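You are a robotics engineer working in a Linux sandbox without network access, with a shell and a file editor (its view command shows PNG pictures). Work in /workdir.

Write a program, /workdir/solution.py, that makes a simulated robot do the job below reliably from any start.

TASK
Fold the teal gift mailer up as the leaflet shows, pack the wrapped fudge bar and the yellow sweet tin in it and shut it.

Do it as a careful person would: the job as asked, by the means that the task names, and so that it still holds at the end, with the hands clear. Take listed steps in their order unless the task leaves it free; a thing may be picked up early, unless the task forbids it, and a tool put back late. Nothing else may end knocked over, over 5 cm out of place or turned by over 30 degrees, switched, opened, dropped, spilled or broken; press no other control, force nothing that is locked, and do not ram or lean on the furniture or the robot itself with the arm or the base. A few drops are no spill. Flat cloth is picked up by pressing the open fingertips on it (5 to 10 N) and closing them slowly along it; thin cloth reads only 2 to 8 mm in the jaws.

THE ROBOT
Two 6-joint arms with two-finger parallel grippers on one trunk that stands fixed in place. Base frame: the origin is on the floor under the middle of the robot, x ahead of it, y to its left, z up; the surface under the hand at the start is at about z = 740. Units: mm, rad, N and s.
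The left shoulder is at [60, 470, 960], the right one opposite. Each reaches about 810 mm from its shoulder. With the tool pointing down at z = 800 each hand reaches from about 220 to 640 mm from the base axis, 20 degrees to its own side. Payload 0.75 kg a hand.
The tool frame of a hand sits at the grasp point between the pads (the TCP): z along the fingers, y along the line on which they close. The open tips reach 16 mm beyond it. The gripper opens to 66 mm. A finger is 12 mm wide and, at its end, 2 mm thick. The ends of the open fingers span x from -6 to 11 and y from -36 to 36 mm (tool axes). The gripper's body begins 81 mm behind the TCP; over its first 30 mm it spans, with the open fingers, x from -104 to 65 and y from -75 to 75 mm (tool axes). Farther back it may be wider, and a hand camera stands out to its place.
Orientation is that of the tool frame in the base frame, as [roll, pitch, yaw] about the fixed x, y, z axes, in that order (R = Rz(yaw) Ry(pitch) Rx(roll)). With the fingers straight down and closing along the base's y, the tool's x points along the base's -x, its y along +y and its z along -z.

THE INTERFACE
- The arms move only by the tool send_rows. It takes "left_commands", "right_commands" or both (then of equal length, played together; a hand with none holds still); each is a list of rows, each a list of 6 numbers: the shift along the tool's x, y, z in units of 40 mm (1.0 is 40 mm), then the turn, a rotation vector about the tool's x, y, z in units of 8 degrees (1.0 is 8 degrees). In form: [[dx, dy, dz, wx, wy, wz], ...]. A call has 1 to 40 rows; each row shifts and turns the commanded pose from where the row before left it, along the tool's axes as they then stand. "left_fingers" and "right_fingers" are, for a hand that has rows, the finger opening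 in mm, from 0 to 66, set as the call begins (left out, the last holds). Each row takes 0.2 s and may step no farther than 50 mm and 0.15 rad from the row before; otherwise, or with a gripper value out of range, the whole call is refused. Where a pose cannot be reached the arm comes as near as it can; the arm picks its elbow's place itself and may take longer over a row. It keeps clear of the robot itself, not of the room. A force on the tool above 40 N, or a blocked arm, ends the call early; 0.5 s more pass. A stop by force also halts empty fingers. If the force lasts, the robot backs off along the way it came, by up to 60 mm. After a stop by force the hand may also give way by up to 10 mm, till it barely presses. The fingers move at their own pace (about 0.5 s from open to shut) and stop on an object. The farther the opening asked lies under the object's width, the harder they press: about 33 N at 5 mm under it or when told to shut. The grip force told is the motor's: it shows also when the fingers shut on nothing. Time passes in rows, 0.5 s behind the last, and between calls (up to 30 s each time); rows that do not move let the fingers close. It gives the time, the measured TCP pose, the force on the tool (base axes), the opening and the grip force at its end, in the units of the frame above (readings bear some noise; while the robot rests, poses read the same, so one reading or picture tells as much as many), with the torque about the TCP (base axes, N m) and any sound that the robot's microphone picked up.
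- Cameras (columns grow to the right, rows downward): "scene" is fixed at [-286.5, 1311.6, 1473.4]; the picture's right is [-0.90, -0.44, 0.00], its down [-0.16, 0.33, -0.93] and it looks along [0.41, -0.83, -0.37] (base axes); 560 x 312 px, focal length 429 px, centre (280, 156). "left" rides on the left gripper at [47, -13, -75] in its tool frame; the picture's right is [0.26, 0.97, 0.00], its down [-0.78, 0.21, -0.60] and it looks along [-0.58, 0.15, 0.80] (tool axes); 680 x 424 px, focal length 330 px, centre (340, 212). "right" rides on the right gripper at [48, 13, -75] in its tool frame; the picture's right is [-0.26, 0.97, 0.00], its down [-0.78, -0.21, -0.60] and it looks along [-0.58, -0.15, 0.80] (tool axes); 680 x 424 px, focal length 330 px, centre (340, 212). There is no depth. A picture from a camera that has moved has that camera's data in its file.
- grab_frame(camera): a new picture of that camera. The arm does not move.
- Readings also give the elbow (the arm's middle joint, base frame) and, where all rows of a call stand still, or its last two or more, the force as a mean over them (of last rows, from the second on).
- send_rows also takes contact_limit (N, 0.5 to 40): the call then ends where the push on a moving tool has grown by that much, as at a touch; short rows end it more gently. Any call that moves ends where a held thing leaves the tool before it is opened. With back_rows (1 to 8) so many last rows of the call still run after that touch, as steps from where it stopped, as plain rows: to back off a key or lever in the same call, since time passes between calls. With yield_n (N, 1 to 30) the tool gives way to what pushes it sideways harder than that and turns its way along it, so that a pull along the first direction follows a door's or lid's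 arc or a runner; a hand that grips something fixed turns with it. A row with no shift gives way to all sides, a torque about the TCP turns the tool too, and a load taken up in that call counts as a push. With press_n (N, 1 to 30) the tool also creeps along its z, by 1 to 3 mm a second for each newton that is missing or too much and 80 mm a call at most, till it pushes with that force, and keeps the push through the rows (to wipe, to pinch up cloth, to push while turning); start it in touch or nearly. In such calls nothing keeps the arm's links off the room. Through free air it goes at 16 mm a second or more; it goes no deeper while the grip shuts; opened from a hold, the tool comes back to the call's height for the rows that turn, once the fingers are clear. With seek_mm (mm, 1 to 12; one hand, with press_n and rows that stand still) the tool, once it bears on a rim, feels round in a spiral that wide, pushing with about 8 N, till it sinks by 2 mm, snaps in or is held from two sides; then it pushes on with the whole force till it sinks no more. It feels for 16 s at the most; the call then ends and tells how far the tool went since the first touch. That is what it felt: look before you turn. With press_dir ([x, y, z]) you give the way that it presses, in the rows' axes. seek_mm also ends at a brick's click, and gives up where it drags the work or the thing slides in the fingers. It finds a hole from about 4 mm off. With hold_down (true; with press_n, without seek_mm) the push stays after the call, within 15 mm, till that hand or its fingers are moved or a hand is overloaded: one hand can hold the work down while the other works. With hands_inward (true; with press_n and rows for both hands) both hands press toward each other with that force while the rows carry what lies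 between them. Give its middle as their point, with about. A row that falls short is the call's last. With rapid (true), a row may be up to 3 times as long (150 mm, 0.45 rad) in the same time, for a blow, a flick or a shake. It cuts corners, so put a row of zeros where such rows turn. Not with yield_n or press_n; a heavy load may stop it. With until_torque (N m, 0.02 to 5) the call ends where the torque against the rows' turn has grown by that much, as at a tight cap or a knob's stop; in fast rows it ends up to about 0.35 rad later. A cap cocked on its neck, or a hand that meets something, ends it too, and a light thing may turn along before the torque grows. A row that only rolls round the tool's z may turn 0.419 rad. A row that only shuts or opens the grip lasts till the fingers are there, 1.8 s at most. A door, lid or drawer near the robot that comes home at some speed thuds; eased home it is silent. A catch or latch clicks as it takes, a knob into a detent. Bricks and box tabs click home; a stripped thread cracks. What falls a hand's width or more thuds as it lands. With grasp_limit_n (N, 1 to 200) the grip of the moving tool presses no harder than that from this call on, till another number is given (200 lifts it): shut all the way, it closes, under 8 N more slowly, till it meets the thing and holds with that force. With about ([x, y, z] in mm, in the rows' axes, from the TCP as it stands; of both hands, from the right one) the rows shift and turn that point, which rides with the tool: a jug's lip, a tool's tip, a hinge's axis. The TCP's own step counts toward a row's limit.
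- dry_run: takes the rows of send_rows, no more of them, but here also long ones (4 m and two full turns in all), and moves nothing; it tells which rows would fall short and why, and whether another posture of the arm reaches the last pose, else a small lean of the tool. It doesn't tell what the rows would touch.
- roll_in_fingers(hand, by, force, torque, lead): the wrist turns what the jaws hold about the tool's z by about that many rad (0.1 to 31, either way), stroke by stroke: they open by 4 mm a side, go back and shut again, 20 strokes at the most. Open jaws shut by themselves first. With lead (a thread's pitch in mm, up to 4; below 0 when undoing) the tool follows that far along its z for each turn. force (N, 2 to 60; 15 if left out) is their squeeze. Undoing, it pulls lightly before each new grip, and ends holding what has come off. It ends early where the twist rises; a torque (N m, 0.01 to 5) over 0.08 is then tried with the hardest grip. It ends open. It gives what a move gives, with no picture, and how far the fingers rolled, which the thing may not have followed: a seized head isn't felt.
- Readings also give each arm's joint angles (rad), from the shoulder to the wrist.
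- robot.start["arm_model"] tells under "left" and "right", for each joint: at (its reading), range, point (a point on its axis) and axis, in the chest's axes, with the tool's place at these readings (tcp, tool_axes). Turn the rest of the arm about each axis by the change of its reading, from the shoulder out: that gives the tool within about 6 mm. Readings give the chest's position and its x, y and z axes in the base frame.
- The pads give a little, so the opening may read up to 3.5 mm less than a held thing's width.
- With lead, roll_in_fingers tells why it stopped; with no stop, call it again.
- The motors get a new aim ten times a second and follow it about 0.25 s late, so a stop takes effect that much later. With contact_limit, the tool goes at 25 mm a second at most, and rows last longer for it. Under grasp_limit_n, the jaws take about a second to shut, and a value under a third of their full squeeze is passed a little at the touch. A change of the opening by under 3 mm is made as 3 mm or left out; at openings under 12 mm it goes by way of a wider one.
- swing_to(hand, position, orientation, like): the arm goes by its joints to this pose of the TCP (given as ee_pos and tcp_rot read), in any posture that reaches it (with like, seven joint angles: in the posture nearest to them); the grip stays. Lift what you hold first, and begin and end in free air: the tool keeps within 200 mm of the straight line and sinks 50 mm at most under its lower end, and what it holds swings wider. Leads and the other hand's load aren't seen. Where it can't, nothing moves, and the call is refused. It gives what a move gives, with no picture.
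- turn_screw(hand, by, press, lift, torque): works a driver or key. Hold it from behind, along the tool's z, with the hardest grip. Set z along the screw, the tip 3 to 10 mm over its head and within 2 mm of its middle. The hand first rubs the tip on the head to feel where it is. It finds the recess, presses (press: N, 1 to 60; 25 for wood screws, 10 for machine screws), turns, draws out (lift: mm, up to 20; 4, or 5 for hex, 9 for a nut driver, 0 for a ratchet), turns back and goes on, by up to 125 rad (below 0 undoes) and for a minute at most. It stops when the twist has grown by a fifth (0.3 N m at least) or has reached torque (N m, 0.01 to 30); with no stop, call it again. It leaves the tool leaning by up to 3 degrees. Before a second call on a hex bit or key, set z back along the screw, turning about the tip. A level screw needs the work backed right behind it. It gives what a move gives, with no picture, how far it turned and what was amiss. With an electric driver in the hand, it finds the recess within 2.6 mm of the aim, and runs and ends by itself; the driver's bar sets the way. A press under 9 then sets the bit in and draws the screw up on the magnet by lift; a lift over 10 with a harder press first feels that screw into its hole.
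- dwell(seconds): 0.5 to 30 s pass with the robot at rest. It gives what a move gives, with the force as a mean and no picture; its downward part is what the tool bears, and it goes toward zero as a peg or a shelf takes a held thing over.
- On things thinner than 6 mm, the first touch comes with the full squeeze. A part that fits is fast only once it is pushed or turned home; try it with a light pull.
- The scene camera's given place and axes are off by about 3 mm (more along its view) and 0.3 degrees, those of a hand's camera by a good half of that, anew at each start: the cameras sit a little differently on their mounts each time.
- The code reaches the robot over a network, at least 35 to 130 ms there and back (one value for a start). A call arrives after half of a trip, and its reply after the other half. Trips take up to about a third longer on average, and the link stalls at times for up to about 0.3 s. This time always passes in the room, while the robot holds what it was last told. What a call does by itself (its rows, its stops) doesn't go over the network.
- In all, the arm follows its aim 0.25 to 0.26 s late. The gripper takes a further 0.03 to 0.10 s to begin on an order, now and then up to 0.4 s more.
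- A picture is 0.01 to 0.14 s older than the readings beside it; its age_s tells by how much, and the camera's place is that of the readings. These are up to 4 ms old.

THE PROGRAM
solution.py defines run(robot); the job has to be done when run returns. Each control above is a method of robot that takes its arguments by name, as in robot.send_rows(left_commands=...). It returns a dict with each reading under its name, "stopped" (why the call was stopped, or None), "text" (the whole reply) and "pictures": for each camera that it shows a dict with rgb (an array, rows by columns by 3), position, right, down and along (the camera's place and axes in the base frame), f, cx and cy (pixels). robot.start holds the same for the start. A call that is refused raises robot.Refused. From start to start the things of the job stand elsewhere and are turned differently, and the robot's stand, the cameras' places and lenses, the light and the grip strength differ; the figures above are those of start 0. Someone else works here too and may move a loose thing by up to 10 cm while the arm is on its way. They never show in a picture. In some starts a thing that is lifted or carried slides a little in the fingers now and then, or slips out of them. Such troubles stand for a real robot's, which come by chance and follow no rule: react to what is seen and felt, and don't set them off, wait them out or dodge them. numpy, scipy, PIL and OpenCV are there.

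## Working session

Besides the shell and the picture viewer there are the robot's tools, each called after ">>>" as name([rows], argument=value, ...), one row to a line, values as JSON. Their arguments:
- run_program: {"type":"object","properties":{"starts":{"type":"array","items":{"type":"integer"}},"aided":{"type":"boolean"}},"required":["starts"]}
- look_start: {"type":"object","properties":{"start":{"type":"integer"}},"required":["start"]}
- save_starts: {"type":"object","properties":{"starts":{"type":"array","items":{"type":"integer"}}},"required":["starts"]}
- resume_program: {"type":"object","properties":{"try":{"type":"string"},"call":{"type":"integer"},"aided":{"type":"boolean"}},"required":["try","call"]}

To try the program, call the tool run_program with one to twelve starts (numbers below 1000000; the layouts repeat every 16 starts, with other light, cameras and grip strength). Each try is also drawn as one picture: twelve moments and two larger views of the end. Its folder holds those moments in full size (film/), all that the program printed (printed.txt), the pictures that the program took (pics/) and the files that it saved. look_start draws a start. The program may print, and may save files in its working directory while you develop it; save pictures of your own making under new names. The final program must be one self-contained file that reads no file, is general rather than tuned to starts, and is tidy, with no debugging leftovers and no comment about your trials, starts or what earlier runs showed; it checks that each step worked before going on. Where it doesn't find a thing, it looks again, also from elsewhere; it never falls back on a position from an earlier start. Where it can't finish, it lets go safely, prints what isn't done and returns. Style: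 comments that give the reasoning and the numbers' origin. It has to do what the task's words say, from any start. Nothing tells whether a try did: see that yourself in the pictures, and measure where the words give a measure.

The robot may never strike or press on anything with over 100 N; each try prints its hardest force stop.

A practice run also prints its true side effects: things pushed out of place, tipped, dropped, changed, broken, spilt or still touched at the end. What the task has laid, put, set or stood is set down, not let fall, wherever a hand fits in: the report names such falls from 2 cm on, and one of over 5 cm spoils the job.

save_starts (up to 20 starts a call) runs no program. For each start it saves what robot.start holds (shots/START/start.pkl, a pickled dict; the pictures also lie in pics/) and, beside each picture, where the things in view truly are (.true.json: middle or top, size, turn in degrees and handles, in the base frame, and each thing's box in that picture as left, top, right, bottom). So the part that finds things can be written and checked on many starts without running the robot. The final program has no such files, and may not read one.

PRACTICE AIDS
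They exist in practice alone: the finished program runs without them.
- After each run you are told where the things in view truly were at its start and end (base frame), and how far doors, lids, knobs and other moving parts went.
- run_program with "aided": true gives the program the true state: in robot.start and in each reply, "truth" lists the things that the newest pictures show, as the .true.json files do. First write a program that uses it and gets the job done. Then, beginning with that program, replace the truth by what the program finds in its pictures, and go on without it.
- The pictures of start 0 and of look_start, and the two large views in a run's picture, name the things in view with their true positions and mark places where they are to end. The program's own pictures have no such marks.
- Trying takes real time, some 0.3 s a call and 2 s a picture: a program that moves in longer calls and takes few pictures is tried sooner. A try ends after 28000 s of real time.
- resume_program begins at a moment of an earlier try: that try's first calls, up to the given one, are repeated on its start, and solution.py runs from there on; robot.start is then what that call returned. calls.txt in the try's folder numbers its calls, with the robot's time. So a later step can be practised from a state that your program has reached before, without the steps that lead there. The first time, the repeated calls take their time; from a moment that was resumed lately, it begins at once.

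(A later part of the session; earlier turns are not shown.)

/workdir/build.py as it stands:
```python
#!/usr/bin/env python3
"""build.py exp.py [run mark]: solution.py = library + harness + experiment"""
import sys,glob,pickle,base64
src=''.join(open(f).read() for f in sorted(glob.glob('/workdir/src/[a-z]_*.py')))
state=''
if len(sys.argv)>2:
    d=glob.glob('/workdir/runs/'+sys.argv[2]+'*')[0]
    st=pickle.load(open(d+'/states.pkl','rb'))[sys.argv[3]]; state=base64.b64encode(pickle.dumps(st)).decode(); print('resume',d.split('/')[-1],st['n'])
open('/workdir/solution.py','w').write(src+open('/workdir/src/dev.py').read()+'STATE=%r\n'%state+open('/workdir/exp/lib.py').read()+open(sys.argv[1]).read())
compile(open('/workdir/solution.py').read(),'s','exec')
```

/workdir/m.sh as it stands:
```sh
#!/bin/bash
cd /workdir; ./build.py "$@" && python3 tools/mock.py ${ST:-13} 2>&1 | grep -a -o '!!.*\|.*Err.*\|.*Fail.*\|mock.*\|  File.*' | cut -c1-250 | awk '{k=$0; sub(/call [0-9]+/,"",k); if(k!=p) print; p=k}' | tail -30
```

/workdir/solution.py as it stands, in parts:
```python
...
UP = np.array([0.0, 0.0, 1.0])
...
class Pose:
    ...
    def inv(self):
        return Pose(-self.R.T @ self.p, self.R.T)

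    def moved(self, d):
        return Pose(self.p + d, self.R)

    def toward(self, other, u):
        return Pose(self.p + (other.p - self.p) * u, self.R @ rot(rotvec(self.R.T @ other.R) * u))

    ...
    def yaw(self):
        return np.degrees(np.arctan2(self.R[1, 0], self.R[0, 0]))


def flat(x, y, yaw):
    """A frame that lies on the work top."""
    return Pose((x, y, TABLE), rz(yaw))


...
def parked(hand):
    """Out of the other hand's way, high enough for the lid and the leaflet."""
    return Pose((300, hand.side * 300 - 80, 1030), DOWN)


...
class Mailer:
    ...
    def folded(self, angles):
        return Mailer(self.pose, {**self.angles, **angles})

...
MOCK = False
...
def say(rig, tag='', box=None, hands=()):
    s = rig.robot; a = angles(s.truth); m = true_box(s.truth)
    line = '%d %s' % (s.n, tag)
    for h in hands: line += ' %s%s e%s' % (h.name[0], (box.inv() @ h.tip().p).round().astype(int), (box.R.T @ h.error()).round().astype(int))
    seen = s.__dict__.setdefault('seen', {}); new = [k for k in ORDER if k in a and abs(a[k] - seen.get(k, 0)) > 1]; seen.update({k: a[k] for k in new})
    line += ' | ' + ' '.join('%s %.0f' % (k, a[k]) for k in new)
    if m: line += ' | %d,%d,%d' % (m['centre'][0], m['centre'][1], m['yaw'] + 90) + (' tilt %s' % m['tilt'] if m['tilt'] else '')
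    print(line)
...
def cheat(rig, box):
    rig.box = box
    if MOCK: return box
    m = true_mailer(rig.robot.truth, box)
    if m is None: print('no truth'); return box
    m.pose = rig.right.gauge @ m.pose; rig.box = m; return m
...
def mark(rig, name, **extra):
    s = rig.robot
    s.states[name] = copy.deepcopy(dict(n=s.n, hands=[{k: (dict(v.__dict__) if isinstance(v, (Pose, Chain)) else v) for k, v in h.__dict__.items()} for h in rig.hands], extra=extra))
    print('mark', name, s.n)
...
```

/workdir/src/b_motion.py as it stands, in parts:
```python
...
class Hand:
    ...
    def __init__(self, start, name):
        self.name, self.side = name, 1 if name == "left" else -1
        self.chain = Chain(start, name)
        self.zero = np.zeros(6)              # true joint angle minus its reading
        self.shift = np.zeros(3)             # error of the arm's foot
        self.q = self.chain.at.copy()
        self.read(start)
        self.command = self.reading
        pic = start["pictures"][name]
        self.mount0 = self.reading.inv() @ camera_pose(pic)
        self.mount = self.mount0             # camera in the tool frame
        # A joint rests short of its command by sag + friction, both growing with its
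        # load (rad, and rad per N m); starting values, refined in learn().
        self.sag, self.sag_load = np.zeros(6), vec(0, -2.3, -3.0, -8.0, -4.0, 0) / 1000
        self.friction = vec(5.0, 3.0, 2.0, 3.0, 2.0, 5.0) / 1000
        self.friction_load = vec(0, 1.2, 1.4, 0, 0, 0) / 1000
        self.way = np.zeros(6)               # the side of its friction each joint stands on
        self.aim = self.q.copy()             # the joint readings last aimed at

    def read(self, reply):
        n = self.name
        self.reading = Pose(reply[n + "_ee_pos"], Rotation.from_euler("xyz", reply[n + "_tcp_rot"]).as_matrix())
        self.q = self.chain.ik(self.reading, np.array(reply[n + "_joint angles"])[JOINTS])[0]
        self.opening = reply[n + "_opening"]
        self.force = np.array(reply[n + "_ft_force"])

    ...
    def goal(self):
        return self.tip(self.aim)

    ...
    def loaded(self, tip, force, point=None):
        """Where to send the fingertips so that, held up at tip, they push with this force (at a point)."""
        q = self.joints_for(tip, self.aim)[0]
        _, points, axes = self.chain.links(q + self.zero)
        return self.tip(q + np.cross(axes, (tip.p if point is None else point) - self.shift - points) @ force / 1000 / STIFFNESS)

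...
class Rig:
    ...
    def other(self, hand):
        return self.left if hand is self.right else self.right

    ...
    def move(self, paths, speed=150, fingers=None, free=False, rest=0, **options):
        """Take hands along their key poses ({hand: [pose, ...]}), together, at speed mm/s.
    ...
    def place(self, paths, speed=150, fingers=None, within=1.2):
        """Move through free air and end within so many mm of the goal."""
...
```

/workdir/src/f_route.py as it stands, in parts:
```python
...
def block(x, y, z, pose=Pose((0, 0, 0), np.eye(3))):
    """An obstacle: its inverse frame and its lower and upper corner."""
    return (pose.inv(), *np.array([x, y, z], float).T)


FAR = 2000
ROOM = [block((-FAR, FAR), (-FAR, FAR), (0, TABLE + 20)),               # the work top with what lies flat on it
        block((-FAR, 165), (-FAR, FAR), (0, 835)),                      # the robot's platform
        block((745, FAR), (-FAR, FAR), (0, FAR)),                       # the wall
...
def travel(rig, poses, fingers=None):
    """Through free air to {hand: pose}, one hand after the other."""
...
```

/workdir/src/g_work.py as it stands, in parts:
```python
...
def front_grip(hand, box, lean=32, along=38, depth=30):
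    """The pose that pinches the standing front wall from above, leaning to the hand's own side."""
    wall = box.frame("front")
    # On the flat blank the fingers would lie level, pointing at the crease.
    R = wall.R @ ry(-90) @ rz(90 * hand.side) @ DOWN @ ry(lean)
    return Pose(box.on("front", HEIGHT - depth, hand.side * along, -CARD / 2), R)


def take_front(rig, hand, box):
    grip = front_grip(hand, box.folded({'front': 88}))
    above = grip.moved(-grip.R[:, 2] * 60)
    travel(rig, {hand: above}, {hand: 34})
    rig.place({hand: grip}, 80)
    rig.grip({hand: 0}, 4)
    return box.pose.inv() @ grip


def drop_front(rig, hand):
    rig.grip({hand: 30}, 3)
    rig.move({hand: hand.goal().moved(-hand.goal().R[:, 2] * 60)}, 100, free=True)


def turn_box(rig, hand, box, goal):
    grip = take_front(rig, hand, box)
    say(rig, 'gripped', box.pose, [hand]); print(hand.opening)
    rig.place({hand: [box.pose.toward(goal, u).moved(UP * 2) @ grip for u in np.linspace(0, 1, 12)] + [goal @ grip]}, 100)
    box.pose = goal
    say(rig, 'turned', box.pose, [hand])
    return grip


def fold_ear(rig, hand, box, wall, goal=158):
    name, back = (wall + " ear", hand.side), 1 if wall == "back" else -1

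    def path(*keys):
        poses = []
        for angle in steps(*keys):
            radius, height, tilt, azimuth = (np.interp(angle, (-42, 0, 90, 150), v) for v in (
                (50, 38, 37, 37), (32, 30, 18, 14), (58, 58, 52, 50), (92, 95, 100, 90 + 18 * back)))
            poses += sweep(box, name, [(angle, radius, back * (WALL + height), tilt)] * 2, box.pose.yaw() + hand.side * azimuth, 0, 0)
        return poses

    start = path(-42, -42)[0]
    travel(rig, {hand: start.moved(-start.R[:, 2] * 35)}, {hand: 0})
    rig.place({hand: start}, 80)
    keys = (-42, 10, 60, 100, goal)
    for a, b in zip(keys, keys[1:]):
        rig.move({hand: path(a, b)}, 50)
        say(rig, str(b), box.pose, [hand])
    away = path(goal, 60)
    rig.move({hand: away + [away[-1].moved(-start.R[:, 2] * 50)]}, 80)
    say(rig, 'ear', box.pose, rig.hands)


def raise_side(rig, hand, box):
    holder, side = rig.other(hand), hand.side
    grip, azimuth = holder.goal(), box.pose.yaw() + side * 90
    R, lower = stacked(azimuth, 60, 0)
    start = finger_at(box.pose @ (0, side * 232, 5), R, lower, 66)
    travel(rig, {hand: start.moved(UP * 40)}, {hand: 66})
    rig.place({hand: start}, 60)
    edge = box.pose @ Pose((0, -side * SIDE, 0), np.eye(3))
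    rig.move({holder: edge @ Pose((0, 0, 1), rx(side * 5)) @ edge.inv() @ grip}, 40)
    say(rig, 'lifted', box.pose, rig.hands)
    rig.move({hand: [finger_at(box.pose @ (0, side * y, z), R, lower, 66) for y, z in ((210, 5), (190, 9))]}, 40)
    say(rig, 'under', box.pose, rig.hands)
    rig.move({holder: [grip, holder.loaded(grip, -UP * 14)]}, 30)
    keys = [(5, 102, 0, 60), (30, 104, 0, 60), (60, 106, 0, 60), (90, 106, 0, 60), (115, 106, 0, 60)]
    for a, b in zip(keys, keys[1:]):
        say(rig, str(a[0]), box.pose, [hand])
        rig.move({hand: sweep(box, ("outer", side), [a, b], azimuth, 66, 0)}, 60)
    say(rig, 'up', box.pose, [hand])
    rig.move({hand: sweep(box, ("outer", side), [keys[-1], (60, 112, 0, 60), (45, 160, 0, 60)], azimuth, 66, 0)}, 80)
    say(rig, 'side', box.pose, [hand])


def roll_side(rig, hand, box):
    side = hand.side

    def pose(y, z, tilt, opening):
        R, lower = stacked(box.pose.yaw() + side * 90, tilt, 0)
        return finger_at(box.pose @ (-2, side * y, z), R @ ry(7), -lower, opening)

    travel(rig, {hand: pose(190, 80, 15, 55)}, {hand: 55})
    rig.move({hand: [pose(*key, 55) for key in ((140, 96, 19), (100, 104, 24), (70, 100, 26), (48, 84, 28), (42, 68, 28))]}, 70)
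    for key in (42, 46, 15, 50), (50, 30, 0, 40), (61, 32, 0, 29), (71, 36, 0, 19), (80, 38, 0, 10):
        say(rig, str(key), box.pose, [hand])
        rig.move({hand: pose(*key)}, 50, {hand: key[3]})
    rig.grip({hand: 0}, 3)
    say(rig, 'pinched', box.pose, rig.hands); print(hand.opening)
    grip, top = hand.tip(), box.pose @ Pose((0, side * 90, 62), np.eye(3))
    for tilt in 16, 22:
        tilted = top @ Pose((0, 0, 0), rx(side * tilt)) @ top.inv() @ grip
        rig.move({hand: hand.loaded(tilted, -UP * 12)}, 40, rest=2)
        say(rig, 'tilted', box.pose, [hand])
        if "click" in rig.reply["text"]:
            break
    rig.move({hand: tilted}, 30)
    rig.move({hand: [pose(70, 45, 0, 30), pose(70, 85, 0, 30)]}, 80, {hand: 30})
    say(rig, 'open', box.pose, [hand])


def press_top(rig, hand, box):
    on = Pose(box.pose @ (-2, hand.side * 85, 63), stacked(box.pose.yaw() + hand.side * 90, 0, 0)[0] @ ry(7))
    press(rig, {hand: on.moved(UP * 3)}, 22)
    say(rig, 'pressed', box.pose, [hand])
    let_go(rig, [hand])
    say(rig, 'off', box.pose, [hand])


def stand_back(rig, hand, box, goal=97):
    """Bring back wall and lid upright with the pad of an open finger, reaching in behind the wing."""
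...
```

```bash
cd /workdir && cat src/c_blank.py src/d_survey.py tools/mock.py tools/ld.py tools/lg.py
```

```text
# ---------------------------------------------------------------- the flat blank
# The mailer's frame: origin under the middle of its floor, x toward the lid, y to the left.

CARD = 2.8
# Left half of the blank's outline in mm, measured in rectified pictures.
HALF_OUTLINE = np.array([
    (272, 0), (272, 50), (270.3, 58), (265.6, 65.1), (258.4, 69.8), (250, 71.5), (218.5, 71.5), (218.5, 76.7),
    (211.5, 76.7), (194, 128), (161.5, 128), (150, 120.5), (140, 113), (130, 103), (122, 91), (118, 80),
    (117.5, 76.7), (114.2, 76.7), (114.2, 85), (112, 85), (111, 109), (97.5, 133), (60, 133), (56.5, 129),
    (56.5, 85), (54.3, 85), (54.3, 149.3), (50.3, 149.3), (50.3, 156), (48, 215), (-48, 215), (-50.3, 156),
    (-50.3, 149.3), (-54.3, 149.3), (-54.3, 85), (-56.5, 85), (-56.5, 129), (-60, 133), (-97.5, 133),
    (-111, 109), (-112, 85), (-114.2, 85), (-114.2, 10), (-107, 7), (-104, 0)], float)
OUTLINE = np.vstack([HALF_OUTLINE, (HALF_OUTLINE * (1, -1))[-2:0:-1]])


def tealness(rgb):
    """About 0.5 on the card and -0.2 on the wood, whatever the light."""
    f = rgb.astype("f4") + 6
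    return (f[..., 1] + f[..., 2] - 2 * f[..., 0]) / f.sum(-1)


def project(points, camera, pic):
    """Pixels (array indices) and depths of points, for a camera pose in their frame."""
    c = (np.asarray(points, float) - camera.p) @ camera.R
    depth = np.maximum(c[..., 2:], 1.0)
    return c[..., :2] / depth * pic["f"] + (pic["cx"] - 0.5, pic["cy"] - 0.5), c[..., 2]


def rays(pixels, pic):
    uv = (np.asarray(pixels, float) + 0.5 - (pic["cx"], pic["cy"])) / pic["f"]
    return np.c_[uv, np.ones(len(uv))]


def on_plane(directions, camera, height):
    d = directions @ camera.R.T
    return camera.p + d * ((height - camera.p[2]) / np.minimum(d[:, 2], -0.05))[:, None]


def pixels_of(mask, most):
    v, u = np.nonzero(mask)
    pick = np.linspace(0, len(u) - 1, min(most, len(u))).astype(int)
    return np.c_[u[pick], v[pick]]


def finger_corners(sign, opening):
    """Corners of a finger's hull in the tool frame, measured with the other hand's camera."""
    out = []
    for z, x0, x1, y0, y1 in ((16, -2, 8.5, 0, 1.5), (-40, -19, 22, 3.5, 22), (-68, -28, 32, 5, 27)):
        out += [(x, sign * (opening / 2 + y), z) for x in (x0, x1) for y in (y0, y1)]
    return np.array(out)


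def finger_mask(pic, margin=9):
    """Where a hand camera's own fingers hide the view."""
    mask = np.zeros(pic["rgb"].shape[:2], "u1")
    if "hand" in pic:
        for sign in (1, -1):
            uv, _ = project(finger_corners(sign, pic["opening"]), pic["hand"].mount, pic)
            cv2.fillConvexPoly(mask, cv2.convexHull(np.clip(uv, -5000, 5000).astype("i4")), 1)
        mask = cv2.dilate(mask, cv2.getStructuringElement(cv2.MORPH_ELLIPSE, (2 * margin + 1,) * 2))
    return mask > 0


def card_and_wood(pic):
    """Masks of the mailer (without the leaflet's small drawings) and of what clearly is not card."""
    soft = cv2.GaussianBlur(pic["rgb"], (0, 0), 1.2)
    teal, bright, seen = tealness(soft), soft.max(-1), ~finger_mask(pic)
    card = ndi.binary_opening((teal > 0.25) & (bright > 30) & seen, np.ones((3, 3)))
    labels, _ = ndi.label(card)
    sizes = np.bincount(labels.ravel())
    sizes[0] = 0
    return (sizes > 0.1 * sizes.max())[labels] & card, (teal < -0.05) & (bright > 50) & seen


def outline_distance():
    """Signed distance to the blank's outline, as a function of points in its frame."""
    mask = np.zeros((900, 900), "u1")
    cv2.fillPoly(mask, [np.round((OUTLINE[:, ::-1] + 450) * 16).astype("i4")], 1, shift=4)
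    field = ndi.distance_transform_edt(1 - mask) - ndi.distance_transform_edt(mask)
    return lambda p: ndi.map_coordinates(field, (p[:, :2] + 450).T, order=1, mode="nearest")


DISTANCE = outline_distance()


def blank_rays(pic):
    """Rays through the card's rim, through the card, and through the wood around it."""
    card, wood = card_and_wood(pic)
    rim = card & ~ndi.binary_erosion(card, border_value=1) & ndi.binary_dilation(wood, iterations=4)
    around = wood & (ndi.distance_transform_edt(~card) < 40)
    return [rays(pixels_of(m, n), pic) for m, n in ((rim, 300), (card, 200), (around, 200))]


def misfit(rim, card, wood):
    return np.r_[DISTANCE(rim), np.maximum(DISTANCE(card), 0), np.minimum(DISTANCE(wood), 0)]


def search_blank(pic, camera):
    """Best pose of the flat blank for one picture, from no guess; with its mean misfit in mm."""
    points = [on_plane(r, camera, TABLE + CARD) for r in blank_rays(pic)]
    if len(points[0]) < 100:
        return None, np.inf
    middle = np.median(points[1], 0)

    def residual(x):
        back = flat(*x).inv()
        return misfit(*(back @ p for p in points))

    seeds = [(*(middle - rz(yaw) @ (dx, dy, 0))[:2], yaw)
             for yaw in range(-180, 180, 12) for dx in range(-60, 181, 30) for dy in range(-120, 121, 30)]
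    seeds.sort(key=lambda x: np.minimum(np.abs(residual(x)), 40).mean())
    fits = [least_squares(residual, x, loss="cauchy", f_scale=6, max_nfev=25).x for x in seeds[:5]]
    scores = [np.minimum(np.abs(residual(x)), 20).mean() for x in fits]
    return flat(*fits[int(np.argmin(scores))]), min(scores)


def nudged(camera, x):
    """A camera pose shifted by x[:3] mm and turned by x[3:] / 300 rad, which moves the view alike."""
    return Pose(camera.p + x[:3], rot(x[3:] / 300) @ camera.R)


def rim_points(step=3.0):
    points, normals = [], []
    for a, b in zip(OUTLINE, np.roll(OUTLINE, -1, 0)):
        along, length = unit(b - a), np.linalg.norm(b - a)
        for u in np.arange(2, length - 1.9, step):
            points.append((*(a + along * u), CARD))
            normals.append((along[1], -along[0], 0))
    return np.array(points), np.array(normals)


def find_rim(pic, camera, points, normals, reach):
    """Where card turns to wood along each normal, within reach pixels of where it is expected."""
    uv, depth = project(points, camera, pic)
    along = project(points + np.cross(normals, UP), camera, pic)[0] - uv
    across = np.c_[along[:, 1], -along[:, 0]] / np.maximum(np.linalg.norm(along, axis=1), 1e-6)[:, None]
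    across *= np.sign(((project(points + normals, camera, pic)[0] - uv) * across).sum(1))[:, None]
    steps = np.arange(-reach - 3, reach + 3.01, 0.5)
    grid = (uv[:, None] + across[:, None] * steps[:, None]).astype("f4")
    line = cv2.remap(cv2.GaussianBlur(pic["rgb"].astype("f4"), (0, 0), 0.7), grid, None, cv2.INTER_LINEAR)
    hidden = cv2.remap(finger_mask(pic).astype("u1"), grid, None, cv2.INTER_NEAREST, borderValue=1).any(1)
    teal, colour = tealness(line), line[..., 1:].mean(-1) - line[..., 0]
    half = (colour[:, :2].mean(1) + colour[:, -2:].mean(1)) / 2
    k, i = np.argmax(colour < half[:, None], 1).clip(1), np.arange(len(uv))
    offset = steps[k - 1] + 0.5 * (colour[i, k - 1] - half) / (colour[i, k - 1] - colour[i, k] + 1e-6)
    good = (depth > 0) & ~hidden & (teal[:, 0] > 0.2) & (teal[:, -1] < 0) & (np.abs(offset) <= reach)
    return points[good], (uv + across * offset[:, None])[good], across[good]


def view_of_blank(pic, camera):
    """Refine a camera pose in the flat blank's frame. Returns it with its whitening matrix, or None."""
    directions = blank_rays(pic)
    if len(directions[0]) < 100:
        return None

    def rough(x):
        cam = nudged(camera, x)
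        return np.r_[misfit(*(on_plane(d, cam, CARD) for d in directions)), x[:3] / 5, x[3:] / 8]

    x = np.zeros(6)
    for scale in (20, 6, 2):
        x = least_squares(rough, x, loss="cauchy", f_scale=scale, x_scale=5, max_nfev=25).x
    camera = nudged(camera, x)
    for reach in (8, 4, 2.5):
        points, found, across = find_rim(pic, camera, *rim_points(), reach)
        if len(points) < 100:
            return None
        fit = least_squares(lambda x: ((project(points, nudged(camera, x), pic)[0] - found) * across).sum(1),
                            np.zeros(6), loss="cauchy", f_scale=reach / 5)
        camera = nudged(camera, fit.x)
    if np.median(np.abs(fit.fun)) > 0.8:
        return None
    # Errors along one edge go together, so they count as 1.5 px each; the readings add 0.5 mm.
    spread = np.linalg.inv(fit.jac.T @ fit.jac + 1e-4 * np.eye(6)) * 1.5 ** 2 + np.diag([0.25] * 3 + [0.1] * 3)
    return camera, np.linalg.cholesky(np.linalg.inv(spread)).T


# Likely size of an arm's errors: six joint zeros, the camera's shift and turn on its mount (the
# task sheet's figures), and the shift of the arm's foot.
ERROR_SPREAD = np.r_[np.radians([1, 0.7, 0.7, 3, 3, 3]), [2] * 3, np.radians([0.25] * 3), [2.5] * 2]


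def fit_arms(hands, views, breaks):
    """Fit joint zeros, camera mounts and the blank's poses to views (picture, camera, whitening).

    The blank lies anew from each view in breaks on. Returns its last pose and the misfit of the whole.
    """
    def apply(x):
        for hand, y in zip(hands, x[:28].reshape(2, 14) * ERROR_SPREAD):
            hand.zero, hand.shift = y[:6], vec(y[12], y[13], 0)
            hand.mount = Pose(hand.mount0.p + y[6:9], rot(y[9:12]) @ hand.mount0.R)
        return [flat(*b) for b in x[28:].reshape(-1, 3)]

    def residual(x):
        blanks, out = apply(x), []
        for i, (pic, seen, whiten) in enumerate(views):
            camera = blanks[np.searchsorted(breaks, i, "right")].inv() @ pic["hand"].camera(pic["q"])
            out.append(whiten @ np.r_[camera.p - seen.p, 300 * rotvec(camera.R @ seen.R.T)])
        return np.r_[np.ravel(out), x[:28]]

    guesses = [camera_pose(views[i][0]) @ views[i][1].inv() for i in [0] + breaks]
    start = np.r_[np.zeros(28), np.ravel([(*g.p[:2], g.yaw()) for g in guesses])]
    fit = least_squares(residual, start, method="lm", ftol=1e-3)
    return apply(fit.x)[-1], 2 * fit.cost


def calibrate(hands, views):
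    """Calibrate the arms, allowing for the blank having been moved between two views."""
    breaks, cost = [], fit_arms(hands, views, [])[1]
    while cost > 9 * len(views) and len(breaks) < 2:       # six numbers a view, each off by about 1
        tries = [sorted(breaks + [i]) for i in range(1, len(views)) if i not in breaks]
        costs = [fit_arms(hands, views, t)[1] for t in tries]
        if min(costs) > cost - 30:
            break
        breaks, cost = tries[int(np.argmin(costs))], min(costs)
    blank, cost = fit_arms(hands, views, breaks)
    print("calibration", len(views), breaks, round(cost))
    return blank, cost / len(views)


# ---------------------------------------------------------------- finding the blank, calibrating the arms

AIRSPACE = (250, -270, 860), (450, 200, 1050)     # for looking round: clear of the robot's platform and the leaflet


def parked(hand):
    """Out of the other hand's way, high enough for the lid and the leaflet."""
    return Pose((300, hand.side * 300 - 80, 1030), DOWN)


def viewpoint(hand, target, R, distance):
    """The fingertip pose with axes R whose camera looks at target from so far."""
    camera = target - R @ hand.mount.R[:, 2] * distance
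    return Pose(camera + R @ (TIP - hand.mount.p), R)


def overlook(hand, target, distance, yaw=0):
    """The steepest view of target that the arm reaches."""
    for pitch in (30, 20, 10, 0, -10, -20):
        pose = viewpoint(hand, target, rz(yaw) @ ry(pitch) @ DOWN, distance)
        pose.p = np.clip(pose.p, *AIRSPACE)
        q, err = hand.solve(pose)
        if err < 0.5 and q[2] > 0.3:
            break
    return hand.tip(q)


def find_blank(rig):
    """A first idea of where the blank lies: the scene camera tells the right hand where to look."""
    scene = rig.robot.start["pictures"]["scene"]
    guess, _ = search_blank(scene, camera_pose(scene))
    spots = [vec(380, y, TABLE) for y in (-150, 0, -280)]      # a sweep over the table, if that fails
    for spot in ([guess @ (40, 0, 0)] if guess else []) + spots:
        pose = overlook(rig.right, spot, 370)
        rig.move({rig.left: rig.left.arc(parked(rig.left)), rig.right: rig.right.arc(pose)}, free=True, rest=2)
        pic = rig.look(rig.right)
        found, score = search_blank(pic, rig.right.camera(pic["q"]))
        if score < 5 and card_and_wood(pic)[0].sum() > 25000:     # half of the blank, at this distance
            return found
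    raise Failed("the mailer was not found")


def plan_views(hand, target, count):
    """Joint angles of the views of target that together tell the most about the arm's errors."""
    options = []
    for yaw in range(-105, 106, 30):
        for pitch in (-25, 0, 25, 50):
            for roll in (-40, -15, 15, 40):
                R = rz(yaw) @ ry(pitch) @ rx(roll) @ DOWN
                pose = viewpoint(hand, target, R, 270)
                pose.p = np.clip(pose.p, *AIRSPACE)
                camera = Pose(pose @ -TIP, R) @ hand.mount
                sight = (target - camera.p) @ camera.R
                if sight[2] < 0.95 * np.linalg.norm(sight) or unit(target - camera.p)[2] > -0.62:
                    continue
                q, err = hand.solve(pose)
                wrist = hand.chain.links(q)[1][4]
                if err < 0.5 and q[2] > 0.35 and abs(q[3]) < 1.7 and q[4] > 0.4 and abs(q[5]) < 2.6 and wrist[2] > 950:
                    options.append((q, view_jacobian(hand, q, target)))
    knowledge, chosen = np.eye(14), []
    while options and len(chosen) < count:
        best = max(range(len(options)), key=lambda i: np.linalg.slogdet(knowledge + options[i][1].T @ options[i][1])[1])
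        q, jac = options.pop(best)
        knowledge += jac.T @ jac
        chosen.append(q)
    tour = [hand.aim]
    while chosen:
        tour.append(chosen.pop(int(np.argmin([np.abs(q - tour[-1]).max() for q in chosen]))))
    return tour[1:]


def view_jacobian(hand, q, target):
    """How each of an arm's errors shifts (mm) and turns (0.3 degrees) the target in the camera's eyes."""
    tool, points, axes = hand.chain.links(q)
    eye, none = tool @ hand.mount.p, np.zeros(3)
    columns = [np.r_[np.cross(a, target - p), a] for p, a in zip(points, axes)]
    columns += [np.r_[a, none] for a in tool.R.T] + [np.r_[np.cross(a, target - eye), a] for a in tool.R.T]
    columns += [np.r_[a, none] for a in np.eye(3)[:2]]
    return np.array(columns).T * ERROR_SPREAD * np.repeat([1, 200], 3)[:, None]


def survey(rig):
    """Calibrate both arms on the flat blank and return its pose."""
    for _ in range(3):
        blank, views = find_blank(rig), []
        for hand in (rig.right, rig.left):
            other = rig.other(hand)
            rig.move({other: other.arc(parked(other))}, 200, free=True)
            for q in plan_views(hand, blank @ (35, 0, 0), 7):
                rig.move({hand: hand.arc(hand.tip(q), lowest=850)}, 200, free=True, rest=3)
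                pic = rig.look(hand)
                camera = hand.camera(pic["q"])
                view = view_of_blank(pic, blank.inv() @ camera)
                if view is None:                         # it may have been moved
                    found = search_blank(pic, camera)[0]
                    view = found and view_of_blank(pic, found.inv() @ camera)
                    blank = found if view else blank
                if view:
                    views.append((pic, *view))
        if all(sum(v[0]["hand"] is h for v in views) >= 5 for h in rig.hands):
            blank, misfit_per_view = calibrate(rig.hands, views)
            if misfit_per_view < 20:
                return blank
    raise Failed("the arms could not be calibrated on the blank")
"""kinematic dry run of solution.py: reach, joint limits, clearance of hands from table, platform and each other"""
import sys,pickle,json,os,io,contextlib; sys.path.insert(0,'/workdir')
import numpy as np, solution as S
from solution import *
from scipy.spatial import cKDTree
def boxpts(x,y,z,st=8):
    g=np.stack(np.meshgrid(*[np.linspace(a,b,max(2,int((b-a)/st)+1)) for a,b in (x,y,z)],indexing='ij'),-1)
    m=np.ones(g.shape[:3],bool); m[1:-1,1:-1,1:-1]=False; return g[m]
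def hand_points(side,opening):
    P={}
    f=[]
    for sg in (1,-1):
        c=finger_corners(sg,opening).reshape(3,4,3)
        for a,b in ((0,1),(1,2)):
            for u in np.linspace(0,1,12):
                q=c[a]*(1-u)+c[b]*u
                for v in np.linspace(0,1,5):
                    for w in (0,.5,1): f.append((q[0]*(1-v)+q[2]*v)*(1-w)+(q[1]*(1-v)+q[3]*v)*w)
    P['fingers']=np.array(f)
    P['rail']=np.vstack([boxpts((-30,22),(-75,75),(-112,-81)),boxpts((-25,25),(-opening/2-27,opening/2+27),(-85,-66)),boxpts((-30,25),(-35,35),(-180,-112))])
    P['d405']=np.vstack([boxpts((-104,-58),(-22,22),(-135,-84)),boxpts((-60,-30),(-15,15),(-135,-105))])
    P['cam']=np.vstack([boxpts((42,65),(-side*13-12,-side*13+12),(-98,-74)),boxpts((20,45),(-side*13-4,-side*13+4),(-96,-86))])
    P['wrist']=boxpts((-25,25),(-25,25),(-235,-180))
    return P
class Mock:
    Refused=Exception
    def __init__(s,start):
        s.start=start; s.ch={h:Chain(start,h) for h in ('left','right')}; s.q={h:s.ch[h].at.copy() for h in s.ch}; s.cmd={h:s.ch[h].tool for h in s.ch}; s.op={h:66 for h in s.ch}; s.t=0; s.n=0; s.hands=None; s.trace=[]
    def reply(s):
        r=dict(stopped=None,text='',t=s.t)
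        for h in s.ch:
            T=s.ch[h].fk(s.q[h]); r.update({h+'_ee_pos':T.p,h+'_tcp_rot':Rotation.from_matrix(T.R).as_euler('xyz'),h+'_joint angles':np.insert(s.q[h],2,0),h+'_opening':s.op[h],h+'_ft_force':[0,0,0],h+'_grip_force':0})
        return r
    def send_rows(s,**k):
        s.n+=1; cnt=max(len(k.get(h+'_commands',[])) for h in s.ch); warn={}
        for i in range(cnt):
            pts={}; body={}
            for h in s.ch:
                s.op[h]=k.get(h+'_fingers',s.op[h])
                if h+'_commands' in k:
                    r=np.array(k[h+'_commands'][i]); s.cmd[h]=s.cmd[h]@Pose(r[:3]*40,rot(r[3:]*np.radians(8))); q,e=s.ch[h].ik(s.cmd[h],s.q[h])
                    if e>2: warn[h+' short']=round(e)
                    if np.abs(q-s.q[h]).max()>.45: warn[h+' jump']=round(np.abs(q-s.q[h]).max(),2)
                    if abs(q[4])<.15: warn[h+' singular']=round(q[4],2)
                    if q[2]<.2: warn[h+' stretched']=round(q[2],2)
                    s.q[h]=q
                H=getattr(s.hands,h) if s.hands else None
                T=H.tool(s.q[h]) if H else s.ch[h].fk(s.q[h]); P=hand_points(1 if h=='left' else -1,s.op[h]); L=s.ch[h].links(s.q[h])[1]
                W={a:T@b for a,b in P.items()}; W['fore']=(np.linspace(L[2],L[4],20)[:,None]+np.vstack([np.eye(3),-np.eye(3)])*25).reshape(-1,3)
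                for a,p in W.items():
                    if a!='fingers' and p[:,2].min()<TABLE+8: warn[h+' '+a+' table']=min(warn.get(h+' '+a+' table',99),round(p[:,2].min()-TABLE))
                    d=np.maximum(p[:,0]-165,np.maximum(p[:,2]-835,770-p[:,2])).min()
                    if d<10: warn[h+' '+a+' platform']=min(warn.get(h+' '+a+' platform',99),round(d))
                    for nm,d in (('sill',np.maximum.reduce([680-p[:,0],225-p[:,1],p[:,2]-885]).min()),('wall',(745-p[:,0]).min()),('leaflet',np.maximum.reduce([(400+.6*(p[:,2]-740)-p[:,0])*.86,p[:,1]+305,p[:,2]-1030]).min())):
                        if d<10: warn[h+' '+a+' '+nm]=min(warn.get(h+' '+a+' '+nm,99),round(d))
                body[h]=np.vstack([v for a,v in W.items() if a!='fingers'])
                pts[h]=np.vstack(list(W.values()))
            if s.hands and s.hands.box and os.environ.get('BOX'):
                for h in s.ch:
                    if h+'_commands' not in k: continue
                    for n in PANELS:
                        o=PANELS[n][3]; loc=s.hands.box.frame(n).inv()@body[h]; near=loc[(np.abs(loc[:,2]-1.4)<12)&(loc[:,:2]>o.min(0)[:2]-12).all(1)&(loc[:,:2]<o.max(0)[:2]+12).all(1)]
                        for p in near:
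                            d=np.hypot(max(0,-cv2.pointPolygonTest(o[:,:2].astype('f4'),(float(p[0]),float(p[1])),True)),p[2]-1.4)
                            if d<12: warn[h,n]=min(warn.get((h,n),99),round(d))
            d=cKDTree(pts['left']).query(pts['right'],distance_upper_bound=40)[0].min()
            if d<15: warn['hands']=min(warn.get('hands',99),round(d))
            s.t+=.2
        s.t+=.55
        if warn: print('   !! call',s.n,warn)
        return s.reply()
    def grab_frame(s,camera):
        s.n+=1; pic=dict(s.start['pictures'][camera])
        if camera!='scene':
            h=getattr(s.hands,camera); c=s.ch[camera].fk(s.q[camera])@h.mount0; pic.update(position=c.p,right=c.R[:,0],down=c.R[:,1],along=c.R[:,2])
        return dict(stopped=None,text='',pictures={camera:pic})
def main(n):
    st=pickle.load(open(f'/workdir/shots/{n}/start.pkl','rb')); m=Mock(st)
    t=[t for t in json.load(open(f'/workdir/shots/{n}/pics/000_scene.true.json'))['things'] if t['name']=='teal gift mailer'][0]
    S.survey=lambda rig: flat(*t['centre'][:2],t['yaw']+90)
    S.locate_flat=lambda rig,hand,guess: (rig.look(hand),guess)[1]
    S.MOCK=True; S.Hand.loaded=lambda s,tip,*a,**k: tip
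    if S.STATE:
        import base64; rig,extra=restore(m,unplain(pickle.loads(base64.b64decode(S.STATE)))); m.n=rig.robot.n
        for h in rig.hands: m.q[h.name]=h.aim.copy(); m.cmd[h.name]=h.command=h.chain.fk(h.aim); m.op[h.name]=h.opening; h.q=h.aim.copy()
    else: rig,extra=Rig(Spy(m)),{}
    for h in rig.hands: h.sag*=0;h.sag_load*=0;h.friction*=0;h.friction_load*=0
    m.hands=rig; rig.robot.rig=rig
    S.say=lambda rig,tag='',*a,**k: print(rig.robot.n,tag,end='; ')
    S.experiment(rig,**extra); print('\nmock time %.0f s, %d calls'%(m.t,m.n))
if __name__=='__main__': main(int(sys.argv[1]))
import sys,pickle,glob,base64,os; sys.path.insert(0,'/workdir'); sys.path.insert(0,'/workdir/tools')
from solution import *
def load(run,mark=None,src=None):
    d=glob.glob('/workdir/runs/'+run+'*')[0]; log,pics=pickle.load(open(d+'/log.pkl','rb'))
    rig=extra=None
    if mark:
        st=pickle.load(open(glob.glob('/workdir/runs/'+(src or run)+'*')[0]+'/states.pkl','rb'))[mark]
        class Rb: start={}; Refused=None
        rig,extra=restore(Rb,unplain(st))
    return rig,extra,log,pics
import sys,pickle,glob; sys.path.insert(0,'/workdir')
from solution import *
d=glob.glob('/workdir/runs/'+sys.argv[1]+'*')[0]; hs=[{'l':'left','r':'right'}[c] for c in sys.argv[2]]; a,b=int(sys.argv[3]),int(sys.argv[4])
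log,pics=pickle.load(open(d+'/log.pkl','rb'))
for n,name,r in log:
    if a<=n<=b and name!='grab_frame':
        m=true_box(r.get('truth'))
        print(n,*['%s F%s op %s %s'%(np.array(r[h+'_ee_pos']).round().astype(int),np.array(r[h+'_ft_force']).round().astype(int),r[h+'_opening'],r[h+'_grip_force']) for h in hs],' '.join('%s %.0f'%(k,v) for k,v in angles(r.get('truth')).items() if abs(v)>1.5),m and '%d,%d,%d t%s'%(*m['centre'][:2],m['yaw']+90,m['tilt']))
```

```bash
cd /workdir && ls runs/041_start13 runs/041_start13/film && cat runs/041_start13/printed.txt && cat tools/mont.py && ls v | tail -20
```

```text
runs/041_start13:
calls.txt
film
film.png
log.pkl
printed.txt
solution.py
states.pkl

runs/041_start13/film:
00_585s.png
01_585s.png
02_616s.png
03_616s.png
04_616s.png
05_616s.png
06_652s.png
07_652s.png
08_652s.png
09_652s.png
10_654s.png
11_654s.png
214 (42, 46, 15, 50) l[ 3 68 57] e[5 2 2] | FW 86 BW 79 LID 1 lO 90 lT 53 lI 34 rFE -6 rBE -9 | 394,-29,-2
215 (50, 30, 0, 40) l[ 3 67 43] e[5 1 4] | lT 72 lI 41 | 394,-29,-2
   STOP 216 stopped in row 8 (left hand): the held thing left the tool; the commanded pose is now the measured one
216 (61, 32, 0, 29) l[ 4 69 35] e[0 0 0] | BW 81 lT 78 lI 57 | 395,-30,-2
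217 (71, 36, 0, 19) l[ 4 77 35] e[6 1 3] | lO 88 lI 71 | 395,-30,-2
218 (80, 38, 0, 10) l[ 3 82 36] e[5 2 0] | FW 88 lI 88 | 395,-29,-2 tilt 1
220 pinched l[ 2 87 38] e[4 2 0] r[-56 -39  26] e[ 7 10 17] | lO 90 lT 70 lI 110 | 394,-27,-1 tilt 1
8.3
    221 heard: click, click
221 tilted l[ 1 89 37] e[ 7 -9 16] | BW 82 lT 80 lI 101 | 394,-27,-1 tilt 1
223 open l[ 3 87 87] e[5 2 2] | BW 88 TF 15 lT 76 lI 103 rO 2 | 394,-26,-2 tilt 2
226 pressed l[-4 85 65] e[ 10 -13  29] | lT 83 lI 96 rO 1 | 393,-28,-1 tilt 1
227 off l[ -5  86 104] e[-1  1  0] |  | 393,-28,-1 tilt 1
231 free | LID 0 | 405,-21,-2
mark left 231
238 gripped l[-54  39  32] e[0 1 0] | FW 89 | 407,-13,2 tilt 1
2.3
239 turned l[-55  38  33] e[-1  0  1] |  | 375,74,1 tilt 1
    241 right hand out of reach, approached as far as the arm can: row 3 (row 3: the arm would meet the robot's body; short by 7.0 mm and 0.0 rad)
    242 right hand out of reach, approached as far as the arm can: row 2 (row 2: the arm would meet the robot's body; short by 5.0 mm and 0.017 rad)
Traceback (most recent call last):
  File "solution.py", line 1253, in run
    try: experiment(rig, **extra)
         ~~~~~~~~~~^^^^^^^^^^^^^^
  File "solution.py", line 1296, in experiment
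    fold_ear(rig,R,box,wall)
    ~~~~~~~~^^^^^^^^^^^^^^^^
  File "solution.py", line 1065, in fold_ear
    rig.place({hand: start}, 80)
    ~~~~~~~~~^^^^^^^^^^^^^^^^^^^
  File "solution.py", line 349, in place
    raise Failed("a hand was held up on its way")
<run_path>.Failed: a hand was held up on its way

import sys
from PIL import Image, ImageDraw
# mont.py out cols scale [rot] files...
out=sys.argv[1]; cols=int(sys.argv[2]); sc=float(sys.argv[3]); fs=sys.argv[4:]
ims=[]
for f in fs:
    im=Image.open(f).convert('RGB')
    if ('_left' in f or '_right' in f) and 'film' not in f: im=im.rotate(180)
    im=im.resize((int(im.width*sc),int(im.height*sc)),Image.LANCZOS)
    ImageDraw.Draw(im).text((3,3),f.split('/')[-1],fill=(255,0,0))
    ims.append(im)
w=max(i.width for i in ims);h=max(i.height for i in ims)
M=Image.new('RGB',(w*cols,h*((len(ims)+cols-1)//cols)))
for i,im in enumerate(ims): M.paste(im,((i%cols)*w,(i//cols)*h))
M.save(out)
a.png
b.png
c1.pkl
m.png
m_left0.png
m_left1.png
m_right0.png
m_right1.png
m_scene0.png
m_scene1.png
```

View /workdir/start0/pics/000_scene.png

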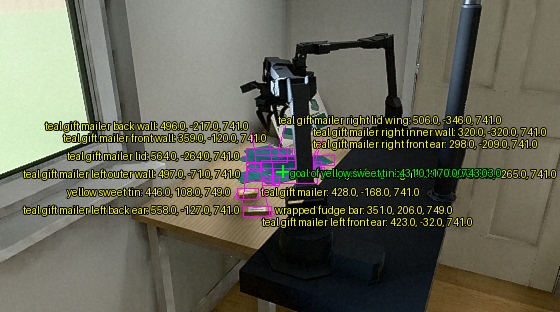

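```bash
cd /workdir && cp -r src bak/src_1845 && python3 - <<'E'
import re
p='src/g_work.py'; s=open(p).read()
a=s.index('def take_front'); b=s.index('def fold_ear')
s=s[:a]+'''def take_front(rig, hand, box):
    grip = front_grip(hand, box.folded({'front': 88}))
    above = grip.moved(-grip.R[:, 2] * 60)
    travel(rig, {hand: above}, {hand: 34})
    rig.place({hand: grip}, 80)
    rig.grip({hand: 0}, 4)
    hand.holds = grip
    say(rig, 'gripped', box.pose, [hand]); print(hand.opening)


def drop_front(rig, hand):
    rig.move({hand: hand.holds}, 30)
    rig.grip({hand: 30}, 3)
    rig.move({hand: hand.goal().moved(-hand.goal().R[:, 2] * 60)}, 100, free=True)
    hand.holds = None


def carry_box(rig, hand, box, goal):
    grip = box.pose.inv() @ hand.holds
    hand.holds = goal @ grip
    rig.move({hand: [box.pose.toward(goal, u).moved(UP * 2) @ grip for u in np.linspace(0, 1, 12)] + [hand.holds]}, 100, rest=1)
    box.pose = goal
    say(rig, 'carried', box.pose, [hand])


'''+s[b:]
s=s.replace("grip, azimuth = holder.goal(), box.pose.yaw() + side * 90","grip, azimuth = holder.holds, box.pose.yaw() + side * 90")
s=s.replace('''    side = hand.side

    def pose(y, z, tilt, opening):''','''    holder, side = rig.other(hand), hand.side
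    rig.move({holder: holder.loaded(holder.holds, -UP * 14)}, 30)

    def pose(y, z, tilt, opening):''')
s=s.replace("        rig.move({hand: pose(*key)}, 50, {hand: key[3]})\n","        rig.move({hand: pose(*key)}, 50, {hand: key[3]}) or rig.move({hand: pose(*key)}, 50, {hand: key[3]})\n")
open(p,'w').write(s)
p='src/f_route.py'; s=open(p).read()
s=s.replace("block((-FAR, 165), (-FAR, FAR), (0, 835)),                      # the robot's platform","block((-FAR, 180), (-FAR, FAR), (0, 850)),                      # the robot's platform and its safety margin")
open(p,'w').write(s)
p='src/b_motion.py'; s=open(p).read()
s=s.replace("        self.aim = self.q.copy()             # the joint readings last aimed at\n","        self.aim = self.q.copy()             # the joint readings last aimed at\n        self.holds = None                    # its unloaded pose while it grips the mailer\n")
open(p,'w').write(s)
p='tools/mock.py'; s=open(p).read()
s=s.replace("np.maximum(p[:,0]-165,np.maximum(p[:,2]-835,770-p[:,2])).min()","np.maximum(p[:,0]-190,np.maximum(p[:,2]-855,770-p[:,2])).min()")
open(p,'w').write(s)
E
cat > exp/e19.py <<'E'
def experiment(rig,box):
    L,R=rig.hands
    box=cheat(rig,box); L.holds=None; R.holds=R.goal()
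    drop_front(rig,R)
    travel(rig,{R:parked(R)}); box=cheat(rig,box); say(rig,'free',box.pose)
    take_front(rig,L,box)
    carry_box(rig,L,box,flat(405,80,0))
    box=cheat(rig,box)
    for wall in ('front','back'):
        fold_ear(rig,R,box,wall)
        box=cheat(rig,box)
        if MOCK: rig.box=box=box.folded({(wall+' ear',-1):77})
    mark(rig,'ears',box=box)
    stand_back(rig,R,box)
    box=cheat(rig,box)
    raise_side(rig,R,box)
    box=cheat(rig,box)
    if MOCK: rig.box=box=box.folded({('outer',-1):55})
    mark(rig,'side',box=box)
    carry_box(rig,L,box,flat(390,0,0))
    box=cheat(rig,box)
    roll_side(rig,R,box)
    box=cheat(rig,box)
    if MOCK: rig.box=box=box.folded({('outer',-1):90,('top',-1):90,('inner',-1):90})
    press_top(rig,R,box)
    mark(rig,'rolled',box=box)
E
./build.py exp/e19.py 036 ears; BOX=1 ./m.sh exp/e19.py 036 ears; grep -n "mark" runs/036*/printed.txt; tail -20 runs/036*/printed.txt; sed -n '/^def experiment/,$p' runs/036*/solution.py
```

```text
resume 036_start13 197
resume 036_start13 197
!! call 206 {'right d405 platform': 8}
!! call 213 {'right wrist leaflet': 4}
!! call 221 {'right wrist leaflet': 9}
!! call 234 {('left', 'front'): 9, ('left', ('front ear', 1)): 7}
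!! call 238 {('right', ('inner', -1)): 4}
!! call 240 {('right', ('inner', -1)): 6}
mock time 127 s, 251 calls
13:mark ears 197
22:mark side 207
33:mark rolled 217
200 lifted l[  1 215  34] e[1 0 0] r[-56 -42  32] e[ 0 -1  0] | rO 4 | 396,-27,-1 tilt 5
201 under l[  0 173  38] e[0 0 1] r[-56 -42  32] e[ 0 -1  0] |  | 396,-27,-1 tilt 5
202 5 l[  1 173  39] e[ 1 -1  2] | lO 7 lT 3 lI 3 rO 1 | 394,-27,-1
203 30 l[  0 164  79] e[ 0  1 -2] | FW 82 lO 24 lT 6 lI 5 | 394,-27,-1 tilt 1
204 60 l[  1 129 119] e[ 1  3 -2] | FW 80 lO 54 lFE 80 | 394,-27,-1
205 90 l[  3  75 136] e[3 2 0] | lO 84 lFE 88 lBE 87 | 394,-27,-1
206 up l[  7  33 127] e[7 5 0] | TF 15 lO 93 lT 33 lI 12 lFE 107 lBE 100 | 394,-27,-1
207 side l[  2 187 142] e[2 1 0] | lO 45 lT 13 lI 1 lFE 77 | 394,-27,-1
mark side 207
209 (140, 96, 19, 55) l[ -6 168  89] e[2 2 2] | lO 57 lT 17 lI 3 lFE 81 lBE 81 | 394,-27,-1
210 (100, 104, 24, 55) l[ -5 127  93] e[3 2 0] | lO 75 lT 19 lI 4 lFE 86 lBE 84 | 394,-27,-1
211 (70, 100, 26, 55) l[-5 98 89] e[3 3 1] | lO 90 lT 21 lFE 90 lBE 91 | 394,-27,-1
212 (48, 84, 28, 55) l[-4 76 72] e[4 4 1] | lO 93 lT 46 lI 12 lFE 107 lBE 101 | 394,-27,-1
213 (42, 70, 28, 55) l[-3 68 60] e[5 2 3] | lT 61 lI 16 lBE 104 | 395,-27,-1
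214 (42, 48, 15, 50) l[-2 66 47] e[6 0 5] | lT 64 lI 43 lFE 101 | 395,-27,-1
215 (50, 25, 0, 40) l[ 0 69 31] e[ 8 -1  6] | lO 92 lT 54 lI 83 lFE 99 lBE 98 | 395,-28,-2
216 (75, 22, 0, 20) l[-1 79 32] e[ 7 -6 10] | lO 89 lT 48 lI 109 lFE 89 lBE 89 | 395,-28,-1
217 pinched l[-1 82 31] e[ 7 -3  9] r[-58 -40  26] e[ 8  9 17] | lI 117 | 395,-27,-1
16.6
mark rolled 217
def experiment(rig,box,grip):
    L,R=rig.hands
    if not MOCK: box.pose=R.tip()@grip.inv(); box.pose=flat(*box.pose.p[:2],box.pose.yaw()); print(box.pose.p,box.pose.yaw())
    box=cheat(rig,box); print(box.pose.p,box.pose.yaw())
    for wall in ('front','back'):
        fold_ear(rig,L,box,wall)
        box=cheat(rig,box)
        if MOCK: rig.box=box=box.folded({(wall+' ear',1):77})
    mark(rig,'ears',box=box)
    raise_side(rig,L,box)
    box=cheat(rig,box)
    if MOCK: rig.box=box=box.folded({('outer',1):55})
    mark(rig,'side',box=box)
    roll_side(rig,L,box)
    mark(rig,'rolled',box=box)
```

```bash
cd /workdir && sed -i 's/flat(405,80,0)/flat(408,92,0)/' exp/e19.py && ./m.sh exp/e19.py 036 ears
```

```text
resume 036_start13 197
!! call 220 {'right wrist leaflet': 8}
mock time 124 s, 250 calls
```

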